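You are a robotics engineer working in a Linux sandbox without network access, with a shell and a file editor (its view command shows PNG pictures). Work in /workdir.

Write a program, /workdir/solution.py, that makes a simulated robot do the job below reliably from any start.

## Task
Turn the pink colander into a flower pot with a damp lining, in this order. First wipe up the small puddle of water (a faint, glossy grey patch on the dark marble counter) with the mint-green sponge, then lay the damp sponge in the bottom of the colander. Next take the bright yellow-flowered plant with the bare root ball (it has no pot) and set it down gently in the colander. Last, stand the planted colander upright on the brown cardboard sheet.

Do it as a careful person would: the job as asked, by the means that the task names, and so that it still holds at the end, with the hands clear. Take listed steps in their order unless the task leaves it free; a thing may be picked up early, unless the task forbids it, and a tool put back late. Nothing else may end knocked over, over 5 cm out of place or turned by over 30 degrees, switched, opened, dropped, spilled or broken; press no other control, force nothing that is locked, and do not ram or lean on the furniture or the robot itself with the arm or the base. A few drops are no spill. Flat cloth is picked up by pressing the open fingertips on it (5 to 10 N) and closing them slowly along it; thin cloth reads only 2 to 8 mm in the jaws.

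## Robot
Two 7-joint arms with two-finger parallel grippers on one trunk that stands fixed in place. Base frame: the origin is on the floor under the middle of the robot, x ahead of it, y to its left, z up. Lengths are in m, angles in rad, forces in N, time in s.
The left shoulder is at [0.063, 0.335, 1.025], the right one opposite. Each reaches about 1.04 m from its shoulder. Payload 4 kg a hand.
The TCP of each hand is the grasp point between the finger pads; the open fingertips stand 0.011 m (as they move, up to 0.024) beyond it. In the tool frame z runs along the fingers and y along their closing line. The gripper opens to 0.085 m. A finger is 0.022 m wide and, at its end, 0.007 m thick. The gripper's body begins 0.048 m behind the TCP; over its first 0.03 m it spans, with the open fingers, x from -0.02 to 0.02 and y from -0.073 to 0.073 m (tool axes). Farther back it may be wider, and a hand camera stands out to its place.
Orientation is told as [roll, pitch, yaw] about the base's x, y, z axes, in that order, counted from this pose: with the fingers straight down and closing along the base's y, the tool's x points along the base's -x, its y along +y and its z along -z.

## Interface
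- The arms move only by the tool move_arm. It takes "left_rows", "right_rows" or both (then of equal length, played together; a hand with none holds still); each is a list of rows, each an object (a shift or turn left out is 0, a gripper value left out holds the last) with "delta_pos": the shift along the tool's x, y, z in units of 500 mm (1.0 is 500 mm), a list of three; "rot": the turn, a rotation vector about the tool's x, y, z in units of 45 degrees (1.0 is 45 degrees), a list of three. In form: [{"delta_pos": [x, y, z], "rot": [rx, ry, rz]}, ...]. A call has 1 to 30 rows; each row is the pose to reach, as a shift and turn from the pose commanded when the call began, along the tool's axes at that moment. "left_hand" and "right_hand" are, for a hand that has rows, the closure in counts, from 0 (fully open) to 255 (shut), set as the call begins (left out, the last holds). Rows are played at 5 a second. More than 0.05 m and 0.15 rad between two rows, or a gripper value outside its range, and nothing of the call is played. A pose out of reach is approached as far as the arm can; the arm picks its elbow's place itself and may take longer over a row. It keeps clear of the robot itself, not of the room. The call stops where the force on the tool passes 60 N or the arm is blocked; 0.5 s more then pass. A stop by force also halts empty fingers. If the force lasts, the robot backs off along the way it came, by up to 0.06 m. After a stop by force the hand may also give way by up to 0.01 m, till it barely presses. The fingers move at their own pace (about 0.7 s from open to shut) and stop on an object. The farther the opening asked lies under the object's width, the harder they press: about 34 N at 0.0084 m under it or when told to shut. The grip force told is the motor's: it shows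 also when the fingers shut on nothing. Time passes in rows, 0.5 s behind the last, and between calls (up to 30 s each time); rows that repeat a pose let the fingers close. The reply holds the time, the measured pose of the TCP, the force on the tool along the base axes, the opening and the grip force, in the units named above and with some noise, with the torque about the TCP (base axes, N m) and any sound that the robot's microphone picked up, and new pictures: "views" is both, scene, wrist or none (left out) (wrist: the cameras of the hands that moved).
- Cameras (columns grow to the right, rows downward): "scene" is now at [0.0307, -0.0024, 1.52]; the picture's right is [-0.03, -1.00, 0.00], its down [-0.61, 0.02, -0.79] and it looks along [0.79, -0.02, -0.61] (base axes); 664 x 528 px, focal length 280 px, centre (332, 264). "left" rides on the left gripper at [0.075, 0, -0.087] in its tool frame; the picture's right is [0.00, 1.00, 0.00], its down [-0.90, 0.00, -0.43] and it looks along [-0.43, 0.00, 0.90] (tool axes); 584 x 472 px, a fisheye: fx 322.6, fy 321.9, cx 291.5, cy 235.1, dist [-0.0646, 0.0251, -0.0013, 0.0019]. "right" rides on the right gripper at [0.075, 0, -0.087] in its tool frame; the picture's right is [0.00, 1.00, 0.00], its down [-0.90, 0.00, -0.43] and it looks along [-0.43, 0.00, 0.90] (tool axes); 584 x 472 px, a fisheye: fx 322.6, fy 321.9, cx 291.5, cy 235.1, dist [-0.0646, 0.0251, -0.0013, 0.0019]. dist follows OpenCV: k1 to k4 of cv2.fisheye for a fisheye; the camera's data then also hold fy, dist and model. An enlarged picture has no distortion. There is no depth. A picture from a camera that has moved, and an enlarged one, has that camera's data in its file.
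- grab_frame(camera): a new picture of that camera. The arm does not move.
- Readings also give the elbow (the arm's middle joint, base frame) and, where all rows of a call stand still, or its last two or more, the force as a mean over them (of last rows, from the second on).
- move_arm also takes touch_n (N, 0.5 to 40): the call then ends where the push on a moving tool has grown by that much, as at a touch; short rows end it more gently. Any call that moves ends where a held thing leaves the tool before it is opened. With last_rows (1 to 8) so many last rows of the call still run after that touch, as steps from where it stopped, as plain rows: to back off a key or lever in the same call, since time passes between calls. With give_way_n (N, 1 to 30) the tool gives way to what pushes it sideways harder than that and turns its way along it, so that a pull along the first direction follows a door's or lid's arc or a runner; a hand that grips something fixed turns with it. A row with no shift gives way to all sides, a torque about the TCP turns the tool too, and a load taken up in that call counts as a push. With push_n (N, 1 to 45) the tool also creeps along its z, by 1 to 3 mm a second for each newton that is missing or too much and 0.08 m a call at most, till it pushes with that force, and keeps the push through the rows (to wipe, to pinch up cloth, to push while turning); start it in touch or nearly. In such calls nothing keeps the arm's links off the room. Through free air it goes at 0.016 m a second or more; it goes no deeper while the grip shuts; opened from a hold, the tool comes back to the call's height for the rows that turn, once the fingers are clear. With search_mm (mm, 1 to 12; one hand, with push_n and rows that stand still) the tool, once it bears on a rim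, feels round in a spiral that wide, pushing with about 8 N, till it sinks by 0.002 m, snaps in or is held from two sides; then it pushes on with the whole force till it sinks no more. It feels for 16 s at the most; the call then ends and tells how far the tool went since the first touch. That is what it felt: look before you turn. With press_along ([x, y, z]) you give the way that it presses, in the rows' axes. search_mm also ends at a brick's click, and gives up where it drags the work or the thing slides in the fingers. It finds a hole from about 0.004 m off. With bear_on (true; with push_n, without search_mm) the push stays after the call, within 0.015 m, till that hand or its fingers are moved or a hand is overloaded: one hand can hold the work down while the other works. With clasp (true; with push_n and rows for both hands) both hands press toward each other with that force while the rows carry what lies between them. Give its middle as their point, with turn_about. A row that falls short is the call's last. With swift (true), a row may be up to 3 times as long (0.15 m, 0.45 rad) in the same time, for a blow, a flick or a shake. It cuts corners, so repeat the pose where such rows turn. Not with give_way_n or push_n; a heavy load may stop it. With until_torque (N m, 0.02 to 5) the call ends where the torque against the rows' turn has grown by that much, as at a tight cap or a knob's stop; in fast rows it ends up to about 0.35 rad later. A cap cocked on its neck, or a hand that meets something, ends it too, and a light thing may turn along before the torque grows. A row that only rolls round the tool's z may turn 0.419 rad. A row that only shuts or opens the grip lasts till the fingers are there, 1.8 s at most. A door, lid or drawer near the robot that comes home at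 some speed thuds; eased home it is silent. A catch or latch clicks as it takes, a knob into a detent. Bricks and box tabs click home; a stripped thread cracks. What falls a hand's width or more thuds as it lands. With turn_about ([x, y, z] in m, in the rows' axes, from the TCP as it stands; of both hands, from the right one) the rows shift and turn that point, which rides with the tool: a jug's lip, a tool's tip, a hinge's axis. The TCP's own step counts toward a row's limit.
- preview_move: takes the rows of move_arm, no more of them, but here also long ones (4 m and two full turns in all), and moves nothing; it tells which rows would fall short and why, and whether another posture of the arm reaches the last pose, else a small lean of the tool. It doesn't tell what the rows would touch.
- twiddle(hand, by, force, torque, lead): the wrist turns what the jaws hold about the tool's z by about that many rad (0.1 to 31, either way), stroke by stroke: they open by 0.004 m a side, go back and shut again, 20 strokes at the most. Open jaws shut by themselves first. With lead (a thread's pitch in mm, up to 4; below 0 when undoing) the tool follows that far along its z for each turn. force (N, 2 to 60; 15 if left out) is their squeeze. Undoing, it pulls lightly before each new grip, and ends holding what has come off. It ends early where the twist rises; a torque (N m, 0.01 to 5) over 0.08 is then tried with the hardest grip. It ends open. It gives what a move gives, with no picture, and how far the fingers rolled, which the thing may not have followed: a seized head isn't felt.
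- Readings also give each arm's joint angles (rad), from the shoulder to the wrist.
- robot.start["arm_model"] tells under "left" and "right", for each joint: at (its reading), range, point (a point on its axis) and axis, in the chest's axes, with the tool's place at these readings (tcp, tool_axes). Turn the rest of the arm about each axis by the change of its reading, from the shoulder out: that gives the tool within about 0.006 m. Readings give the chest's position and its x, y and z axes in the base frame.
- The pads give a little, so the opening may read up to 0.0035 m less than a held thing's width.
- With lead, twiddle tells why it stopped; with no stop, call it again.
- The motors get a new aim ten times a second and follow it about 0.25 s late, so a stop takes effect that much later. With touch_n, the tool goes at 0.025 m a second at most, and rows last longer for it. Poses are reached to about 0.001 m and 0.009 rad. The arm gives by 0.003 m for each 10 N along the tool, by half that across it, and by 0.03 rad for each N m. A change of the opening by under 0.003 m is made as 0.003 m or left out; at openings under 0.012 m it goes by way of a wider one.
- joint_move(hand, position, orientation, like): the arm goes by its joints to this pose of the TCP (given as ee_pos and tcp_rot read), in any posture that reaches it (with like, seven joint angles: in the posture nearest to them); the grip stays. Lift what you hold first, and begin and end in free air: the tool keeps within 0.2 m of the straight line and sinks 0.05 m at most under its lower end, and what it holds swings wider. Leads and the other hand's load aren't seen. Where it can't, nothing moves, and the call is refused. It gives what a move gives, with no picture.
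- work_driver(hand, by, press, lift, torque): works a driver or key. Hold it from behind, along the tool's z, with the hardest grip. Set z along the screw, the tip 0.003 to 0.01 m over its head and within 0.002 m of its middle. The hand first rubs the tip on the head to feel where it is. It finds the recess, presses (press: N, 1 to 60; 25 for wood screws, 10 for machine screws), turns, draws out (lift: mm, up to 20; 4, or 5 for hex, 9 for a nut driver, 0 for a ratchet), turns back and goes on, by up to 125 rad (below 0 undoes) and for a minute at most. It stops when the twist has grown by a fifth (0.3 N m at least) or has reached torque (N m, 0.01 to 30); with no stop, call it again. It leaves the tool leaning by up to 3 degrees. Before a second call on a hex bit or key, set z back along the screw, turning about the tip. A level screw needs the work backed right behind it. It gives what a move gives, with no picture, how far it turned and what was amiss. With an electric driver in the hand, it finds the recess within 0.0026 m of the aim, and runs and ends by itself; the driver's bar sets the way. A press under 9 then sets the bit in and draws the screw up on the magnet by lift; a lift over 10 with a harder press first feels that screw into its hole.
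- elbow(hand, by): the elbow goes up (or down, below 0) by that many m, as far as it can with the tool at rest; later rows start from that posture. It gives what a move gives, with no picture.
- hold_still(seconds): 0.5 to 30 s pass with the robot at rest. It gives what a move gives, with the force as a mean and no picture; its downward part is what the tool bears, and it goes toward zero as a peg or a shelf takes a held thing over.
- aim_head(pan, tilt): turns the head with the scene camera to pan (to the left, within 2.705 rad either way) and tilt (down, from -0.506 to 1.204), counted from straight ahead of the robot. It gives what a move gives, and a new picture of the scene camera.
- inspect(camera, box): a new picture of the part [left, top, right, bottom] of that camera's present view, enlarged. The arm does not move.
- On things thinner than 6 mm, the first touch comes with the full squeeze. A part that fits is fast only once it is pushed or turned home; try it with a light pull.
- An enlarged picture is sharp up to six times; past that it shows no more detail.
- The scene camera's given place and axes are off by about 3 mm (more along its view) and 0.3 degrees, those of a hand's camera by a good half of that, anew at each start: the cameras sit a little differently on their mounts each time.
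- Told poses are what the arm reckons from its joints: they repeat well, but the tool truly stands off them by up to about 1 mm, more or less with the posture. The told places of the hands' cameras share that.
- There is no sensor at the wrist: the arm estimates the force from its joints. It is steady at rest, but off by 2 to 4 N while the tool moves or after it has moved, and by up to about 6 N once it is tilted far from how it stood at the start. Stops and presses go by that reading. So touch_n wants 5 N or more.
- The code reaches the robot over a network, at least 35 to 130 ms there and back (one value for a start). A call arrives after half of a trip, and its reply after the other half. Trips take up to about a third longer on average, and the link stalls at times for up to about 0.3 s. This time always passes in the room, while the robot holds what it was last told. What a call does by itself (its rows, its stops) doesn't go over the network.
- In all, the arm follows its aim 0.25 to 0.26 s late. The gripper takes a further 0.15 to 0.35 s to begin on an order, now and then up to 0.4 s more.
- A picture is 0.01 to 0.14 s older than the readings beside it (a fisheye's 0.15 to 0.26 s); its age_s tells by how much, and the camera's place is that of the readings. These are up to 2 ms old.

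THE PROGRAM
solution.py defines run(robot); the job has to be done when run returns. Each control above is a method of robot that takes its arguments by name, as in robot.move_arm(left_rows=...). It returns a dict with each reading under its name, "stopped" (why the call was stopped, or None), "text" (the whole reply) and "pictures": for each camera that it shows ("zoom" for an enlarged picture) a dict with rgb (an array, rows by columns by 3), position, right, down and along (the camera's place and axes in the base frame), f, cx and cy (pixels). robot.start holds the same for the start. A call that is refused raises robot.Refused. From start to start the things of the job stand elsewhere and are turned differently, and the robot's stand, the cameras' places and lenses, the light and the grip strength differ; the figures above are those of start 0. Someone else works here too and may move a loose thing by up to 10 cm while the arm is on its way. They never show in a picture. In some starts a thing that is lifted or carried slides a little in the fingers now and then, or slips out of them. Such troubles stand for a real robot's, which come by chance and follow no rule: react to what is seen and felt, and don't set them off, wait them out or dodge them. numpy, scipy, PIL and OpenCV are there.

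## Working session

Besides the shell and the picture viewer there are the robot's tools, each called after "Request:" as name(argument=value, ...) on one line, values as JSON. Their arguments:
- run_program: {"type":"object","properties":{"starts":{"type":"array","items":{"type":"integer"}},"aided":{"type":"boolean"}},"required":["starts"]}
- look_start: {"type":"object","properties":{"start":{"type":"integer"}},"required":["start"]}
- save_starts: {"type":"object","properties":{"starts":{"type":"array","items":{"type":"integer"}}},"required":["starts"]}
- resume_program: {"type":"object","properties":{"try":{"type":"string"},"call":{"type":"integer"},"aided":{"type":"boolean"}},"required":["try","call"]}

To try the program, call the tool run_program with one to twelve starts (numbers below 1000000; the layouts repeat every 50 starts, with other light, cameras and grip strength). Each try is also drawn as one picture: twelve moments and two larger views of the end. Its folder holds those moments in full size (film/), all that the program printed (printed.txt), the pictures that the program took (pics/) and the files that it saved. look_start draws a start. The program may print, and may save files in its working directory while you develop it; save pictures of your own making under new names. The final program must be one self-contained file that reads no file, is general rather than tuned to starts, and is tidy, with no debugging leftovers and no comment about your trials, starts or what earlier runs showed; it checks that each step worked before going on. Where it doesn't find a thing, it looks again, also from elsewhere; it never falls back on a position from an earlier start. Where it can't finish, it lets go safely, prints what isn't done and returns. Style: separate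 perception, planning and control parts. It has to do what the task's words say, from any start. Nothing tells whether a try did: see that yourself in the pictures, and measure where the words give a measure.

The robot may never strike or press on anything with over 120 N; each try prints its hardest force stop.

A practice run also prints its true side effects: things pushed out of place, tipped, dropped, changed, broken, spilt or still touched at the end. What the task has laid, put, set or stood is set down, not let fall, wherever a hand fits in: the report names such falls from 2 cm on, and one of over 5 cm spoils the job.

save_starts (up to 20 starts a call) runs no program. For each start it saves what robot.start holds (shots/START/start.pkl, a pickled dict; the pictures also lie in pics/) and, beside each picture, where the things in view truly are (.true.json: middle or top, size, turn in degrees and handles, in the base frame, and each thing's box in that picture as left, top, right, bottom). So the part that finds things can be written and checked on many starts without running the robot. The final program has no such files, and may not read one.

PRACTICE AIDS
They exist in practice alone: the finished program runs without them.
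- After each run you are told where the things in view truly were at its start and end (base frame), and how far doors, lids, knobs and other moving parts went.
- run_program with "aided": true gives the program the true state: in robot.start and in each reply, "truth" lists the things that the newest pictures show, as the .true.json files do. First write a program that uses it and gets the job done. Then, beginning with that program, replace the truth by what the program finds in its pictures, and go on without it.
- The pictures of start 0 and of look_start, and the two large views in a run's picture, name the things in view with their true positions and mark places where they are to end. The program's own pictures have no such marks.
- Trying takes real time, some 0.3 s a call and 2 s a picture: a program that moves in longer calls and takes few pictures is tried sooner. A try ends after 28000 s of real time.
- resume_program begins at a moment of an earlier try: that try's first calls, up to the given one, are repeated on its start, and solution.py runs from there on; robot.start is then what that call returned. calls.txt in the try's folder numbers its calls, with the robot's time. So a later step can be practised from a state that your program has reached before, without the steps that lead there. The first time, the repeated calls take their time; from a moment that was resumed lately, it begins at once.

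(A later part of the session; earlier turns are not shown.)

```bash
cd /workdir; ls; ls work work/src; wc -l work/src/*; cat work/build.sh; cat work/src/a_head.py work/src/b_see.py
```

```text
pics
runs
shots
solution.py
start0
work
work:
a.png
a.py
aid.py
b.png
build.sh
data.py
dev.py
e1.py
e2.py
e3.py
e4.py
e5.py
geo.py
kin.py
lib0.py
m.py
m0.png
m12.png
m18.png
m24.png
m6.png
mont.py
see.py
src
t_plan.py
t_see.py

work/src:
a_head.py
b_see.py
c_plan.py
d_ctl.py
e_job.py
   71 work/src/a_head.py
  269 work/src/b_see.py
  244 work/src/c_plan.py
  128 work/src/d_ctl.py
  283 work/src/e_job.py
  995 total
#!/bin/sh
cd /workdir/work && cat src/a_head.py src/b_see.py src/c_plan.py src/d_ctl.py src/e_job.py "$@" > ../solution.py && python -c "import ast;ast.parse(open('../solution.py').read())" && wc -l ../solution.py
"""Wipe up the puddle, line the colander with the sponge, plant it and stand it on the cardboard."""
from dataclasses import dataclass

import cv2
import numpy as np
from scipy.optimize import minimize
from scipy.spatial.transform import Rotation

# ------------------------------------------------------------------ the things and their measures

COUNTER = 0.91                  # height of the work top
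WORK_AREA = (0.30, 1.06, -0.66, 0.62)   # x and y bounds of what the arms can work on

SPONGE_LENGTH, SPONGE_WIDTH, SPONGE_HEIGHT = 0.096, 0.064, 0.024
SHEET_LENGTH, SHEET_WIDTH, SHEET_HEIGHT = 0.36, 0.30, 0.003

RIM_RADIUS, RIM_HEIGHT = 0.1205, 0.130
HANDLE_REACH, HANDLE_HALF = 0.137, 0.030
FOOT_RADIUS = 0.072
LINING_HEIGHT = 0.065           # top of the sponge in the colander, over the colander's foot

BALL_FOOT, BALL_TOP, BALL_HEIGHT = 0.033, 0.0425, 0.070     # radii and height of the root ball
BLOOM_HEIGHT, CROWN_RADIUS, PLANT_HEIGHT = 0.195, 0.08, 0.225

UP = np.array([0.0, 0.0, 1.0])


# ------------------------------------------------------------------ geometry

def level(angle):
    """The level unit vector (or vectors) with that bearing."""
    return np.stack([np.cos(angle), np.sin(angle), np.zeros_like(angle)], -1)


def bearing(vector):
    return float(np.arctan2(vector[1], vector[0]))


def wrap(angle, period=2 * np.pi):
    return (angle + period / 2) % period - period / 2


def at_height(point, z):
    return np.array([point[0], point[1], z], float)


def gap(a, b):
    """Level distance between two points."""
    return float(np.hypot(a[0] - b[0], a[1] - b[1]))


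def unit(vector):
    return vector / max(np.linalg.norm(vector), 1e-9)


def turn(axis, angle):
    return Rotation.from_euler(axis, angle).as_matrix()


def angle_between(a, b):
    """Size of the turn between two orientations."""
    return float(Rotation.from_matrix(a.T @ b).magnitude())


FINGERS_DOWN = np.diag([1.0, -1.0, -1.0])       # hand camera ahead, jaws closing sideways


def hand_axes(heading, lean=0.0, roll=0.0):
    """Tool axes with the fingers swung from straight down toward the heading by lean."""
    return turn('z', heading) @ turn('y', -lean) @ FINGERS_DOWN @ turn('z', roll)


# ------------------------------------------------------------------ perception: pictures

class View:
    """One picture: its camera's geometry and its colours as logarithmic ratios."""

    def __init__(self, picture):
        self.origin = np.array(picture['position'], float)
        self.axes = np.array([picture['right'], picture['down'], picture['along']], float)
        self.focal = np.array([picture['f'], picture.get('fy', picture['f'])], float)
        self.centre = np.array([picture['cx'], picture['cy']], float)
        self.lens = picture['dist'] if picture.get('model') == 'fisheye' else None
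        logs = np.log(cv2.GaussianBlur(np.asarray(picture['rgb'], np.float32), (0, 0), 0.8) + 3)
        self.light = logs.mean(2)
        self.red = logs[..., 0] - logs[..., 1]
        self.yellow = logs[..., 1] - logs[..., 2]
        self.size = np.array(self.light.shape[::-1])

    def project(self, points):
        """Pixels of points in the base frame."""
        local = (np.asarray(points, float) - self.origin) @ self.axes.T
        across, depth = local[..., :2], local[..., 2:]
        if self.lens is None:
            return self.centre + self.focal * across / np.maximum(depth, 1e-4)
        radius = np.linalg.norm(across, axis=-1, keepdims=True) + 1e-9
        off = np.arctan2(radius, depth)
        bent = off * (1 + sum(k * off ** (2 * i + 2) for i, k in enumerate(self.lens)))
        return self.centre + self.focal * bent * across / radius

    def sample(self, image, points, outside=np.nan):
        """Values of an image of this view at a two-dimensional array of points."""
        pixels = np.clip(self.project(points), -9, 9999).astype(np.float32)
        values = cv2.remap(image.astype(np.float32), pixels[..., 0], pixels[..., 1], cv2.INTER_LINEAR,
                           borderMode=cv2.BORDER_REPLICATE)
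        return np.where(((pixels >= 0) & (pixels <= self.size - 1)).all(-1), values, outside).astype(np.float32)

    def box(self, centre, half):
        """The part of the picture that holds a ball of that radius, for enlarging."""
        corners = self.project(centre + half * np.array([[1, 1], [-1, -1]]) @ self.axes[:2])
        low, high = corners.min(0), corners.max(0)
        span = np.minimum((high - low).max() * self.size / self.size.min(), self.size)
        low = np.clip((low + high - span) / 2, 0, self.size - span)
        return [int(v) for v in (*low, *(low + span))]

    def above_fingers(self):
        """The part of a hand's picture that its own fingers never cover."""
        rows = np.indices(self.light.shape)[0]
        return (rows < self.centre[1] + 0.07 * self.focal[1]) | (self.lens is None)

    def mint(self):
        return (self.red < -0.2) & (self.yellow > -0.04) & (self.yellow < 0.33) & (self.light > 3.4)

    def pink(self):
        return (self.red - self.yellow > 0.14) & (self.yellow < 0.05) & (self.red < 0.42) & (self.light > 3.8)

    def bloom(self):
        return (self.yellow > 0.8) & (self.red > 0.04) & (self.red < 0.42) & (self.light > 3.6)


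class Grid:
    """A level raster over the counter: rows run along x, columns along y."""

    def __init__(self, bounds, cell):
        self.cell = cell
        self.corner = np.array([bounds[0], bounds[2]])
        self.xy = np.stack(np.meshgrid(np.arange(*bounds[:2], cell), np.arange(*bounds[2:], cell), indexing='ij'), -1)

    @classmethod
    def around(cls, centre, half, cell):
        return cls((centre[0] - half, centre[0] + half, centre[1] - half, centre[1] + half), cell)

    @classmethod
    def search(cls, near, half, cell):
        """The neighbourhood of a point, or the whole work area without one."""
        return cls(WORK_AREA, cell) if near is None else cls.around(near, half, cell)

    def points(self, z):
        return np.dstack([self.xy, np.full(self.xy.shape[:2], z)])

    def offsets(self, half):
        """x and y of the cells of a square kernel."""
        steps = np.arange(-int(half / self.cell), int(half / self.cell) + 1) * self.cell
        return np.meshgrid(steps, steps, indexing='ij')

    def peak(self, score):
        index = np.unravel_index(np.argmax(score), score.shape)
        return self.xy[index], float(score[index])


def mean_under(image, kernel):
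    """The image's mean under a kernel's mask, at every cell."""
    kernel = kernel.astype(np.float32)
    return cv2.filter2D(image.astype(np.float32), -1, kernel / kernel.sum(), borderType=cv2.BORDER_CONSTANT)


def climb(score, guess, steps):
    """Parameters near the guess that maximise a score, and that score."""
    steps = np.asarray(steps, float)
    simplex = np.vstack([np.zeros(len(steps)), np.eye(len(steps))])
    best = minimize(lambda v: -score(guess + v * steps), simplex[0], method='Nelder-Mead',
                    options=dict(initial_simplex=simplex, xatol=0.03, fatol=1e-4, maxfev=80 * len(steps)))
    return guess + best.x * steps, -float(best.fun)


def marble_colour(view):
    """Median lightness, redness and yellowness of the bare counter in a view."""
    points = Grid(WORK_AREA, 0.01).points(COUNTER)
    light, red, yellow = (view.sample(image, points) for image in (view.light, view.red, view.yellow))
    grey = (abs(red - 0.1) < 0.15) & (abs(yellow - 0.07) < 0.12)
    if grey.sum() < 10:
        return float(np.median(view.light)), 0.1, 0.07
    dark = grey & (light < np.percentile(light[grey], 30) + 0.35)
    return tuple(float(np.median(values[dark])) for values in (light, red, yellow))


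# ------------------------------------------------------------------ perception: things

@dataclass
class Spot:
    """Where a thing stands: the middle of its underside, and the bearing of its long axis."""
    place: np.ndarray
    yaw: float = 0.0


def find_sponge(view, near=None, floor=COUNTER):
    """The sponge's footprint is what its outline covers on both its upper and its lower plane."""
    grid = Grid.search(near, 0.2, 0.002 if near is None else 0.001)
    mint = view.mint()
    footprint = np.minimum(*(view.sample(mint, grid.points(z), 0)
                             for z in (floor + 0.003, floor + SPONGE_HEIGHT - 0.002))) > 0.5
    outlines, _ = cv2.findContours(footprint.astype(np.uint8), cv2.RETR_EXTERNAL, cv2.CHAIN_APPROX_NONE)
    if not outlines:
        return None
    outline = max(outlines, key=cv2.contourArea)
    corners = cv2.boxPoints(cv2.minAreaRect(outline))[:, ::-1] * grid.cell + grid.corner
    short, long = sorted([corners[1] - corners[0], corners[2] - corners[1]], key=np.linalg.norm)
    if abs(np.linalg.norm(long) - SPONGE_LENGTH) > 0.022 or abs(np.linalg.norm(short) - SPONGE_WIDTH) > 0.018:
        return None
    return Spot(at_height(corners.mean(0), floor), bearing(long))


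def find_rim(view, near=None, floor=COUNTER):
    """The middle of the colander's foot, from the circle that is pink inside and not outside."""
    pink = view.pink()
    z = floor + RIM_HEIGHT
    grid = Grid.search(near, 0.3, 0.004)
    radius = np.hypot(*grid.offsets(0.14))
    seen = view.sample(pink, grid.points(z), 0)
    guess, score = grid.peak(mean_under(seen, (radius > 0.098) & (radius < 0.116))
                             - mean_under(seen, (radius > 0.122) & (radius < 0.136)))
    if score < 0.25:
        return None
    soft = cv2.GaussianBlur(pink.astype(np.float32), (0, 0), 1.0)
    radii = RIM_RADIUS - 0.003 + np.array([-0.007, -0.005, -0.003, -0.001, 0.001, 0.002, 0.003, 0.005])
    rings = radii[:, None, None] * level(np.linspace(0, 2 * np.pi, 180, endpoint=False))

    def fit(centre):
        values = view.sample(soft, at_height(centre, z) + rings, 0)
        return np.mean(np.maximum(values[:4].mean(0) - values[4:].mean(0), 0) ** 2)

    return at_height(climb(fit, guess, [0.003, 0.003])[0], floor)


def find_handles(view, place):
    """Bearing of the line through the colander's two handles: bright steel bars beside the rim."""
    light, red, yellow = marble_colour(view)
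    steel = (view.light > light + 0.2) & (abs(view.red - red + 0.06) < 0.09) & (view.yellow < yellow + 0.03)
    yaws = np.radians(np.arange(0, 360, 2.0))
    bars = np.linspace(-HANDLE_HALF, HANDLE_HALF, 21)[:, None] * level(yaws + np.pi / 2)[:, None]

    def share(reach):
        return view.sample(steel, place + RIM_HEIGHT * UP + reach * level(yaws)[:, None] + bars, 0).mean(1)

    score = np.mean([share(HANDLE_REACH + d) for d in (-0.002, 0, 0.002)], 0) - share(HANDLE_REACH + 0.012)
    both = np.maximum(score, 0).reshape(2, -1).sum(0)
    if both.max() < 0.55:
        return None
    return bearing(np.maximum(both - 0.7 * both.max(), 0) @ level(2 * yaws[:90])) / 2


def find_sheet(view, near=None):
    """The cardboard: a rectangle of its size that is brown inside, with marble round it."""
    light, red, yellow = marble_colour(view)
    brown = (view.light > light + 0.3) & (abs(view.red - red - 0.07) < 0.08) & (abs(view.yellow - yellow - 0.17) < 0.09)
    marble = (view.light < light + 0.35) & (abs(view.red - red) < 0.12) & (abs(view.yellow - yellow) < 0.1)
    z = COUNTER + SHEET_HEIGHT
    grid = Grid(np.add(WORK_AREA, [0, 0.25, 0, 0]), 0.008) if near is None else Grid.around(near, 0.42, 0.008)
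    is_brown, is_marble = (view.sample(mask, grid.points(z), 0) for mask in (brown, marble))
    x, y = grid.offsets(0.27)
    guesses = []
    for yaw in np.radians(np.arange(0, 180, 6.0)):
        beyond = np.maximum(abs(x * np.cos(yaw) + y * np.sin(yaw)) - SHEET_LENGTH / 2,
                            abs(y * np.cos(yaw) - x * np.sin(yaw)) - SHEET_WIDTH / 2)
        centre, score = grid.peak(mean_under(is_brown - 2 * is_marble, beyond < 0)
                                  + mean_under(0.5 * is_marble - 1.5 * is_brown, (beyond > 0) & (beyond < 0.03)))
        guesses.append((score, np.append(centre, yaw)))
    score, guess = max(guesses, key=lambda entry: entry[0])
    if score < 0.45:
        return None
    contrast = cv2.GaussianBlur(brown.astype(np.float32) - marble, (0, 0), 1.0)
    run = np.linspace(-1, 1, 30)
    edge = np.concatenate([np.stack(pair, -1) for s in (-np.ones(30), np.ones(30)) for pair in ((run, s), (s, run))])
    margins = np.array([-0.007, -0.004, -0.0015, 0.0015, 0.004, 0.007])[:, None, None]
    frames = edge * (np.array([SHEET_LENGTH, SHEET_WIDTH]) / 2 + margins)

    def fit(pose):
        values = view.sample(contrast, at_height(pose, z) + frames @ turn('z', pose[2]).T[:2], 0)
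        return values[:3].mean() - values[3:].mean()

    pose, _ = climb(fit, guess, [0.004, 0.004, 0.04])
    return Spot(at_height(pose, z), float(pose[2]))


def find_bloom(view, near=None, z=COUNTER + BLOOM_HEIGHT):
    """The middle of the largest bunch of bright yellow flowers, taken to be at height z."""
    grid = Grid.search(near, 0.3, 0.004)
    bloom = view.sample(view.bloom(), grid.points(z), 0)
    centre, share = grid.peak(mean_under(bloom, np.hypot(*grid.offsets(0.08)) < 0.07))
    if share < 0.08:
        return None
    weight = bloom * (np.linalg.norm(grid.xy - centre, axis=-1) < 0.1)
    return at_height((grid.xy * weight[..., None]).sum((0, 1)) / weight.sum(), z)


def puddle_map(view, grid, size=0.026):
    """How much each cell looks like the middle of a wet patch of that radius; NaN where it is hidden.

    Water is smooth, a little lighter than the marble and greyer than the marble on every side.
    """
    points = grid.points(COUNTER)
    light, red, yellow = (view.sample(image, points) - usual for image, usual
                          in zip((view.light, view.red, view.yellow), marble_colour(view)))
    marble = (abs(light) < 0.45) & (abs(red + yellow) < 0.22) & (abs(red - yellow) < 0.09)
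    marble &= view.sample(view.above_fingers(), points, 0) > 0.5
    marble = cv2.erode(marble.astype(np.uint8), np.ones((3, 3))) > 0
    warmth, light = np.where(marble, red + yellow, 0), np.where(marble, light, 0)
    x, y = grid.offsets(size + 0.04)
    radius, sector = np.hypot(x, y), np.floor(np.arctan2(y, x) / (np.pi / 3)) % 6
    core, ring = radius < size, (radius > size + 0.016) & (radius < size + 0.036)

    def mean(image, kernel, least=0.4):
        share = mean_under(marble, kernel)
        return np.where(share > least, mean_under(image, kernel) / np.maximum(share, least), np.nan)

    def spread(image):
        return np.sqrt(np.maximum(mean(image ** 2, core) - mean(image, core) ** 2, 0))

    inside = mean(warmth, core, 0.8)
    drops = np.sort([mean(warmth, ring & (sector == k)) - inside for k in range(6)], 0)
    greyer = np.minimum((drops[0] + drops[2]) / 2, -inside)
    lighter = mean(light, core)
    misfit = np.maximum(abs(lighter - mean(light, ring) - 0.09) - 0.1, 0) + np.maximum(0.05 - lighter, 0)
    cramped = np.maximum(0.75 - mean_under(marble | (view.sample(view.pink(), points, 0) > 0.5), ring), 0)
    return greyer - 0.6 * spread(warmth) - 0.3 * spread(light) - 0.4 * misfit - 0.15 * cramped


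def find_puddle(views, near=None, size=0.026):
    """The patch that looks wet in every view that shows it (glare moves with the camera), or None."""
    grid = Grid.search(near, 0.13, 0.004)
    score = np.fmin.reduce([puddle_map(view, grid, size) for view in views])
    centre, clarity = grid.peak(np.nan_to_num(score, nan=-1.0))
    return at_height(centre, COUNTER) if clarity > 0.028 else None


def sponge_in_jaws(view, pose):
    """Whether a hand's own camera shows mint green just ahead of its jaws."""
    spots = np.stack(np.meshgrid(np.linspace(0.012, 0.03, 5), np.linspace(-0.015, 0.015, 5), [0.004]), -1)[:, :, 0]
    return view.sample(view.mint(), pose.point + spots @ pose.axes.T, 0).mean() > 0.5
```

```bash
cd /workdir; cat work/src/c_plan.py work/src/d_ctl.py
```

```text
# ------------------------------------------------------------------ planning: the arms

SHOULDER = {'left': np.array([0.063, 0.335, 1.025]), 'right': np.array([0.063, -0.335, 1.025])}
OUTWARD = {'left': 1, 'right': -1}
UPPER_ARM, FOREARM, HAND = 0.421, 0.314, 0.31
JAW_SPAN = 0.085

# Balls that fill the gripper, its camera and the wrist: x, y, z in the tool frame, and radius.
HAND_SHAPE = np.array([
    [0, 0.048, 0.0, 0.013], [0, -0.048, 0.0, 0.013], [0, 0.054, -0.055, 0.022], [0, -0.054, -0.055, 0.022],
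    [0, 0, -0.085, 0.042], [0, 0, -0.135, 0.048], [0, 0, -0.19, 0.047], [0, 0, -0.25, 0.05], [0, 0, -HAND, 0.056],
    [0.079, 0, -0.095, 0.02], [0.055, 0.03, -0.147, 0.02], [0.055, -0.03, -0.147, 0.02], [-0.04, 0, -0.098, 0.022]])


@dataclass
class Pose:
    """Place and axes of a tool."""
    point: np.ndarray
    axes: np.ndarray

    def shifted(self, shift):
        return Pose(self.point + shift, self.axes)

    def raised_to(self, z):
        return Pose(at_height(self.point, z), self.axes)

    def backed(self, distance):
        return self.shifted(-distance * self.axes[:, 2])

    def toward(self, other, share):
        twist = Rotation.from_matrix(self.axes.T @ other.axes).as_rotvec()
        return Pose(self.point + share * (other.point - self.point),
                    self.axes @ Rotation.from_rotvec(share * twist).as_matrix())


def to_arm_terms(side, pose):
    """A pose as its arm sees it: radius, bearing and height, the fingers' swing and the wrist's twist."""
    direction = bearing(pose.point - SHOULDER[side])
    axes = turn('z', -direction) @ pose.axes
    swing = unit(np.cross(-UP, axes[:, 2])) * np.arccos(np.clip(-axes[2, 2], -1, 1))
    twist = bearing(Rotation.from_rotvec(-swing).apply(axes[:, 0]))
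    return np.array([gap(pose.point, SHOULDER[side]), direction, pose.point[2], swing[0], swing[1], twist])


def from_arm_terms(side, terms):
    radius, direction, z, swing_x, swing_y, twist = terms
    swing = Rotation.from_rotvec([swing_x, swing_y, 0]).as_matrix()
    return Pose(at_height(SHOULDER[side] + radius * level(direction), z),
                turn('z', direction) @ swing @ turn('z', twist) @ FINGERS_DOWN)


def arc(side, start, goal):
    """The way between two poses that swings round the shoulder and never winds the wrist up."""
    first, last = to_arm_terms(side, start), to_arm_terms(side, goal)
    return lambda share: from_arm_terms(side, first + share * (last - first))


def parked(side):
    return from_arm_terms(side, [0.42, OUTWARD[side] * np.radians(72), 1.26, 0.0, -0.4, 0.0])


def wrist_and_elbow(side, pose, swivel=0.0):
    """Where the wrist is, and the elbow when it is swivelled by that much from its highest place."""
    wrist = pose.backed(HAND).point
    span = np.linalg.norm(wrist - SHOULDER[side])
    along = (wrist - SHOULDER[side]) / span
    ahead = np.clip((span ** 2 + UPPER_ARM ** 2 - FOREARM ** 2) / (2 * span), 0, UPPER_ARM)
    above = unit(UP - along[2] * along)
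    aside = np.cos(swivel) * above + np.sin(swivel) * np.cross(along, above)
    return wrist, SHOULDER[side] + ahead * along + np.sqrt(UPPER_ARM ** 2 - ahead ** 2) * aside


def reach_margin(side, *poses):
    """How far the worst of these poses is from the ends of the arm's joints, roughly in metres."""
    margins = []
    for pose in poses:
        wrist, elbow = wrist_and_elbow(side, pose)
        span = np.linalg.norm(wrist - SHOULDER[side])
        bend = np.arccos(np.clip(unit(wrist - elbow) @ pose.axes[:, 2], -1, 1))
        margins += [0.722 - span, span - 0.275, 0.15 * (1.98 - bend), 0.1 * (2.5 - abs(to_arm_terms(side, pose)[5]))]
    return min(margins)


def clearance(side, posts, *poses):
    """Least distance of the hand and forearm from upright posts, given as x, y, radius and top."""
    if not len(posts):
        return 1.0
    balls = []
    for pose in poses:
        balls.append(np.column_stack([pose.point + HAND_SHAPE[:, :3] @ pose.axes.T, HAND_SHAPE[:, 3]]))
        for swivel in (-0.7, 0.0, 0.7):
            wrist, elbow = wrist_and_elbow(side, pose, swivel)
            balls.append([[*(wrist + share * (elbow - wrist)), 0.048] for share in (0.25, 0.5, 0.8)])
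    balls, posts = np.vstack(balls)[:, None], np.asarray(posts)
    beside = np.linalg.norm(balls[..., :2] - posts[:, :2], axis=-1) - posts[:, 2]
    over = balls[..., 2] - posts[:, 3]
    outside = np.hypot(np.maximum(beside, 0), np.maximum(over, 0)) + np.minimum(np.maximum(beside, over), 0)
    return float((outside - balls[..., 3]).min())


def colander_posts(colander):
    x, y, floor = colander.place
    top = floor + RIM_HEIGHT + 0.002
    if colander.yaw is None:
        return [(x, y, HANDLE_REACH + 0.008, top)]
    grips = [colander.place + (HANDLE_REACH - 0.014) * level(colander.yaw + half + off)
             for half in (0, np.pi) for off in (-0.2, 0, 0.2)]
    return [(x, y, RIM_RADIUS, top)] + [(grip[0], grip[1], 0.022, top) for grip in grips]


def plant_posts(foot):
    return [(foot[0], foot[1], CROWN_RADIUS, foot[2] + PLANT_HEIGHT)]


def plan_route(side, start, goal, posts):
    """Waypoints from start to goal, going higher where the direct arc passes too near the posts."""
    wanted = min(0.04, clearance(side, posts, start, goal) - 0.002)
    routes = []
    for z in (0.0, 1.12, 1.17, 1.22, 1.27, 1.32):
        stops = [start] + [end.raised_to(z) for end in (start, goal) if end.point[2] < z - 0.01] + [goal]
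        passed = [arc(side, a, b)(share) for a, b in zip(stops, stops[1:]) for share in np.linspace(0.1, 1, 10)]
        lack = max(wanted - clearance(side, posts, *passed), 0) + 0.3 * max(-reach_margin(side, *passed), 0)
        routes.append((lack + 0.001 * z, stops[1:]))
    return min(routes, key=lambda route: route[0])[1]


def best_of(options):
    """The option of least cost among pairs of cost and option, or None."""
    return min(options, key=lambda entry: entry[0])[1] if options else None


# ------------------------------------------------------------------ planning: the steps

SPONGE_GRIP = 0.024             # height of the TCP over the underside of the held sponge
STROKE = 0.055                  # half the length of a wiping stroke

BALL_GRIP = 0.045               # height of the TCP over the underside of the held root ball
PICK_LEAN = np.radians(70)      # any steeper, and the hand camera meets the crown
RELEASE_LEAN = np.radians(55)   # any flatter, and the gripper meets the rim
RELEASE_AHEAD = 0.008           # the plant rights itself toward the hand as the hand leaves

WALL_GRIP, WALL_RADIUS, WALL_LEAN = 0.098, 0.103, np.radians(23)


def plan_sponge_grasp(sponge, posts):
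    """Arm and pose that take the sponge across its width from above."""
    options = []
    for side in SHOULDER:
        for heading in (sponge.yaw, sponge.yaw + np.pi):
            for lean in (0.0, 0.3, -0.3):
                pose = Pose(sponge.place + SPONGE_GRIP * UP, hand_axes(heading, lean))
                hover = pose.backed(0.16)
                room = clearance(side, posts, pose, pose.backed(0.05), pose.backed(0.1))
                if reach_margin(side, pose, hover) > 0 and room > -0.01:
                    terms = to_arm_terms(side, pose)
                    options.append((0.02 * abs(terms[5]) + 0.1 * terms[0] + 0.2 * abs(lean) - 5 * min(room, 0.02),
                                    (side, pose)))
    return best_of(options)


def plan_stroke(side, puddle, posts):
    """The two ends of a stroke of the sponge's long side across the puddle, at the counter's height."""
    options = []
    for heading in np.radians(np.arange(-180, 180, 10)):
        middle = Pose(puddle + SPONGE_GRIP * UP, hand_axes(heading))
        for half in (STROKE, 0.6 * STROKE):
            ends = [middle.shifted(sign * half * middle.axes[:, 1]) for sign in (-1, 1)]
            room = clearance(side, posts, *ends, middle, *(end.backed(0.06) for end in ends))
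            if reach_margin(side, *ends, *(end.backed(0.1) for end in ends)) > 0 and room > 0:
                options.append((0.01 * abs(to_arm_terms(side, middle)[5]) - min(room, 0.05) - half, ends))
    return best_of(options)


def release_pose(colander, heading):
    """Where the hand lets the plant go: its ball on the lining, the gripper just clear of the rim."""
    return Pose(colander.place + RELEASE_AHEAD * level(heading) + (LINING_HEIGHT + BALL_GRIP + 0.002) * UP,
                hand_axes(heading, RELEASE_LEAN))


def plan_release_heading(side, colander, lining_yaw=None):
    """The heading for setting the plant in: along the sponge, so that the ball's edge lands on it."""
    options = []
    for heading in np.radians(np.arange(-110, 111, 3)):
        pose = release_pose(colander, heading)
        margin = reach_margin(side, pose, pose.shifted(0.1 * UP), pose.backed(0.12))
        if margin > 0:
            cost = -min(margin, 0.05) + 0.02 * abs(heading + OUTWARD[side] * np.radians(55))
            if colander.yaw is not None:
                cost += 0.03 * max(0.5 - abs(wrap(heading - colander.yaw, np.pi)), 0)
            if lining_yaw is not None:
                cost += 0.3 * abs(wrap(heading - lining_yaw, np.pi))
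            options.append((cost, heading))
    return best_of(options)


def plan_plant_grasp(foot, posts):
    """Arm and pose that take the standing root ball from the side that is open to the arm."""
    options = []
    for side in SHOULDER:
        for heading in np.radians(np.arange(10, 101, 3)):
            pose = Pose(foot + BALL_GRIP * UP, hand_axes(heading, PICK_LEAN))
            way = [pose, pose.backed(0.06), pose.backed(0.13)]
            margin = reach_margin(side, *way, pose.backed(0.13).shifted(0.17 * UP), pose.shifted(0.16 * UP))
            room = clearance(side, posts, *way)
            if margin > 0 and room > 0.005:
                cost = 0.03 * abs(heading - np.radians(45)) - min(margin, 0.04) - 2 * min(room, 0.06)
                options.append((cost + 0.1 * (side == 'left'), (side, pose)))
    return best_of(options)


def wall_pose(place, heading, roll):
    """The jaws astride the colander's wall, the fingers pointing down along it toward the heading."""
    return Pose(place - WALL_RADIUS * level(heading) + WALL_GRIP * UP, hand_axes(heading, WALL_LEAN, roll))


def plan_set_down(side, goal, roll):
    """The pose that stands the held colander as near the goal as the arm reaches, and how far short it is."""
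    heading = bearing(goal - SHOULDER[side])
    for short in np.arange(0, 0.3, 0.003):
        pose = wall_pose(goal - short * level(heading), heading, roll)
        if reach_margin(side, pose, pose.shifted(0.018 * UP)) > 0:
            break
    return pose, short


def plan_colander_grasp(colander, goal):
    """Arm, heading and roll for pinching the wall between the handles."""
    options = []
    for side in SHOULDER:
        facing = bearing(colander.place - SHOULDER[side])
        for roll in (np.pi / 2, -np.pi / 2):
            _, short = plan_set_down(side, goal, roll)
            for heading in facing + np.radians(np.arange(-75, 76, 3)):
                pose = wall_pose(colander.place, heading, roll)
                margin = reach_margin(side, pose, pose.backed(0.12))
                free = abs(wrap(heading - colander.yaw, np.pi))
                if margin > 0 and free > np.radians(38):
                    cost = (3 * short - min(margin, 0.04) - 0.05 * min(free, np.radians(55))
                            + 0.02 * abs(heading - bearing(goal - SHOULDER[side]))
                            + 0.01 * abs(to_arm_terms(side, pose)[5]) + 0.1 * gap(goal, SHOULDER[side]))
                    options.append((cost, (side, heading, roll)))
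    return best_of(options)


# ------------------------------------------------------------------ control

class Setback(Exception):
    """A step did not go as planned; it may be tried again after a new look."""


def closure(opening):
    return int(round(255 * (1 - np.clip(opening / JAW_SPAN, 0, 1))))


def in_rows(way, step, spin):
    """The poses along a way, easing in and out, no farther apart than step and spin."""
    fine = [way(share) for share in np.linspace(0, 1, 13)]
    need = 12 * max(max(np.linalg.norm(b.point - a.point) / step, angle_between(a.axes, b.axes) / spin)
                    for a, b in zip(fine, fine[1:]))
    count = max(int(np.ceil(need)), 1)
    pace = np.minimum(np.minimum(np.arange(1, count + 3), np.arange(count + 2, 0, -1)) / 2.5, 1) if count > 3 else np.ones(count)
    return [way(share) for share in np.cumsum(pace) / pace.sum()]


class Rig:
    """The robot and its latest readings."""

    def __init__(self, robot):
        self.robot = robot
        self.readings = dict(robot.start)
        self.overview = None

    def call(self, control, **arguments):
        try:
            reply = getattr(self.robot, control)(**arguments)
        except self.robot.Refused as refusal:
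            raise Setback(f'{control} was refused: {refusal}')
        self.readings.update(reply)
        return reply

    def pose(self, side):
        return Pose(np.array(self.readings[side + '_ee_pos']),
                    turn('xyz', self.readings[side + '_tcp_rot']) @ np.diag([-1.0, 1.0, -1.0]))

    def opening(self, side):
        return self.readings[side + '_grip_width']

    def squeeze(self, side):
        return self.readings[side + '_gripper_force']

    def look(self, camera='scene'):
        view = View(self.call('grab_frame', camera=camera)['pictures'][camera])
        if camera == 'scene':
            self.overview = view
        return view

    def turn_head(self, pan, tilt):
        self.overview = View(self.call('aim_head', pan=pan, tilt=tilt)['pictures']['scene'])
        return self.overview

    def zoom(self, centre, half):
        return View(self.call('inspect', camera='scene', box=self.overview.box(centre, half))['pictures']['zoom'])

    def rows(self, side, poses):
        now = self.pose(side)
        return [{'delta_pos': (now.axes.T @ (pose.point - now.point) / 0.5).tolist(),
                 'rot': (Rotation.from_matrix(now.axes.T @ pose.axes).as_rotvec() / (np.pi / 4)).tolist()}
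                for pose in poses]

    def play(self, paths, **options):
        """Play lists of poses, one for each hand named; returns why the robot stopped, or None."""
        count = max(len(path) for path in paths.values())
        paths = {side: path + path[-1:] * (count - len(path)) for side, path in paths.items()}
        for first in range(0, count, 30):
            rows = {side + '_rows': self.rows(side, path[first:first + 30]) for side, path in paths.items()}
            stopped = self.call('move_arm', **rows, **options)['stopped']
            if stopped:
                return stopped
        return None

    def follow(self, paths):
        """Play the paths through free air and make sure that their ends were reached."""
        stopped = self.play(paths)
        if stopped:
            raise Setback(stopped)
        for side, path in paths.items():
            now = self.pose(side)
            if np.linalg.norm(now.point - path[-1].point) > 0.012 or angle_between(now.axes, path[-1].axes) > 0.08:
                raise Setback(f'the {side} hand fell short of {path[-1].point.round(3)}')

    def line(self, side, goals, step, spin=0.08):
        poses, start = [], self.pose(side)
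        for goal in goals:
            poses += in_rows(lambda share: start.toward(goal, share), step, spin)
            start = goal
        return poses

    def move(self, side, *goals, step=0.02, spin=0.08):
        """Straight lines through the goals."""
        self.follow({side: self.line(side, goals, step, spin)})

    def route(self, side, goal, posts, step=0.042, spin=0.13):
        poses, start = [], self.pose(side)
        for stop in plan_route(side, start, goal, posts):
            poses += in_rows(arc(side, start, stop), step, spin)
            start = stop
        return poses

    def travel(self, side, goal, posts, **pace):
        """Swing to the goal, clear of the posts."""
        self.follow({side: self.route(side, goal, posts, **pace)})

    def park(self, posts, sides=('left', 'right')):
        away = [side for side in sides if np.linalg.norm(self.pose(side).point - parked(side).point) > 0.02]
        if away:
            self.follow({side: self.route(side, parked(side), posts) for side in away})

    def lower(self, side, goal, touch):
        """Go slowly toward the goal until the tool bears on something; tells whether it did."""
        stopped = self.play({side: self.line(side, [goal], 0.004)}, touch_n=touch)
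        if stopped and 'as much as was asked' not in stopped:
            raise Setback(stopped)
        return bool(stopped)

    def grip(self, side, opening):
        """Move the jaws and wait for them."""
        for _ in range(2):
            still = {side + '_rows': [{'delta_pos': [0, 0, 0]}] * 4, side + '_hand': closure(opening)}
            if not self.call('move_arm', **still)['stopped']:
                return
```

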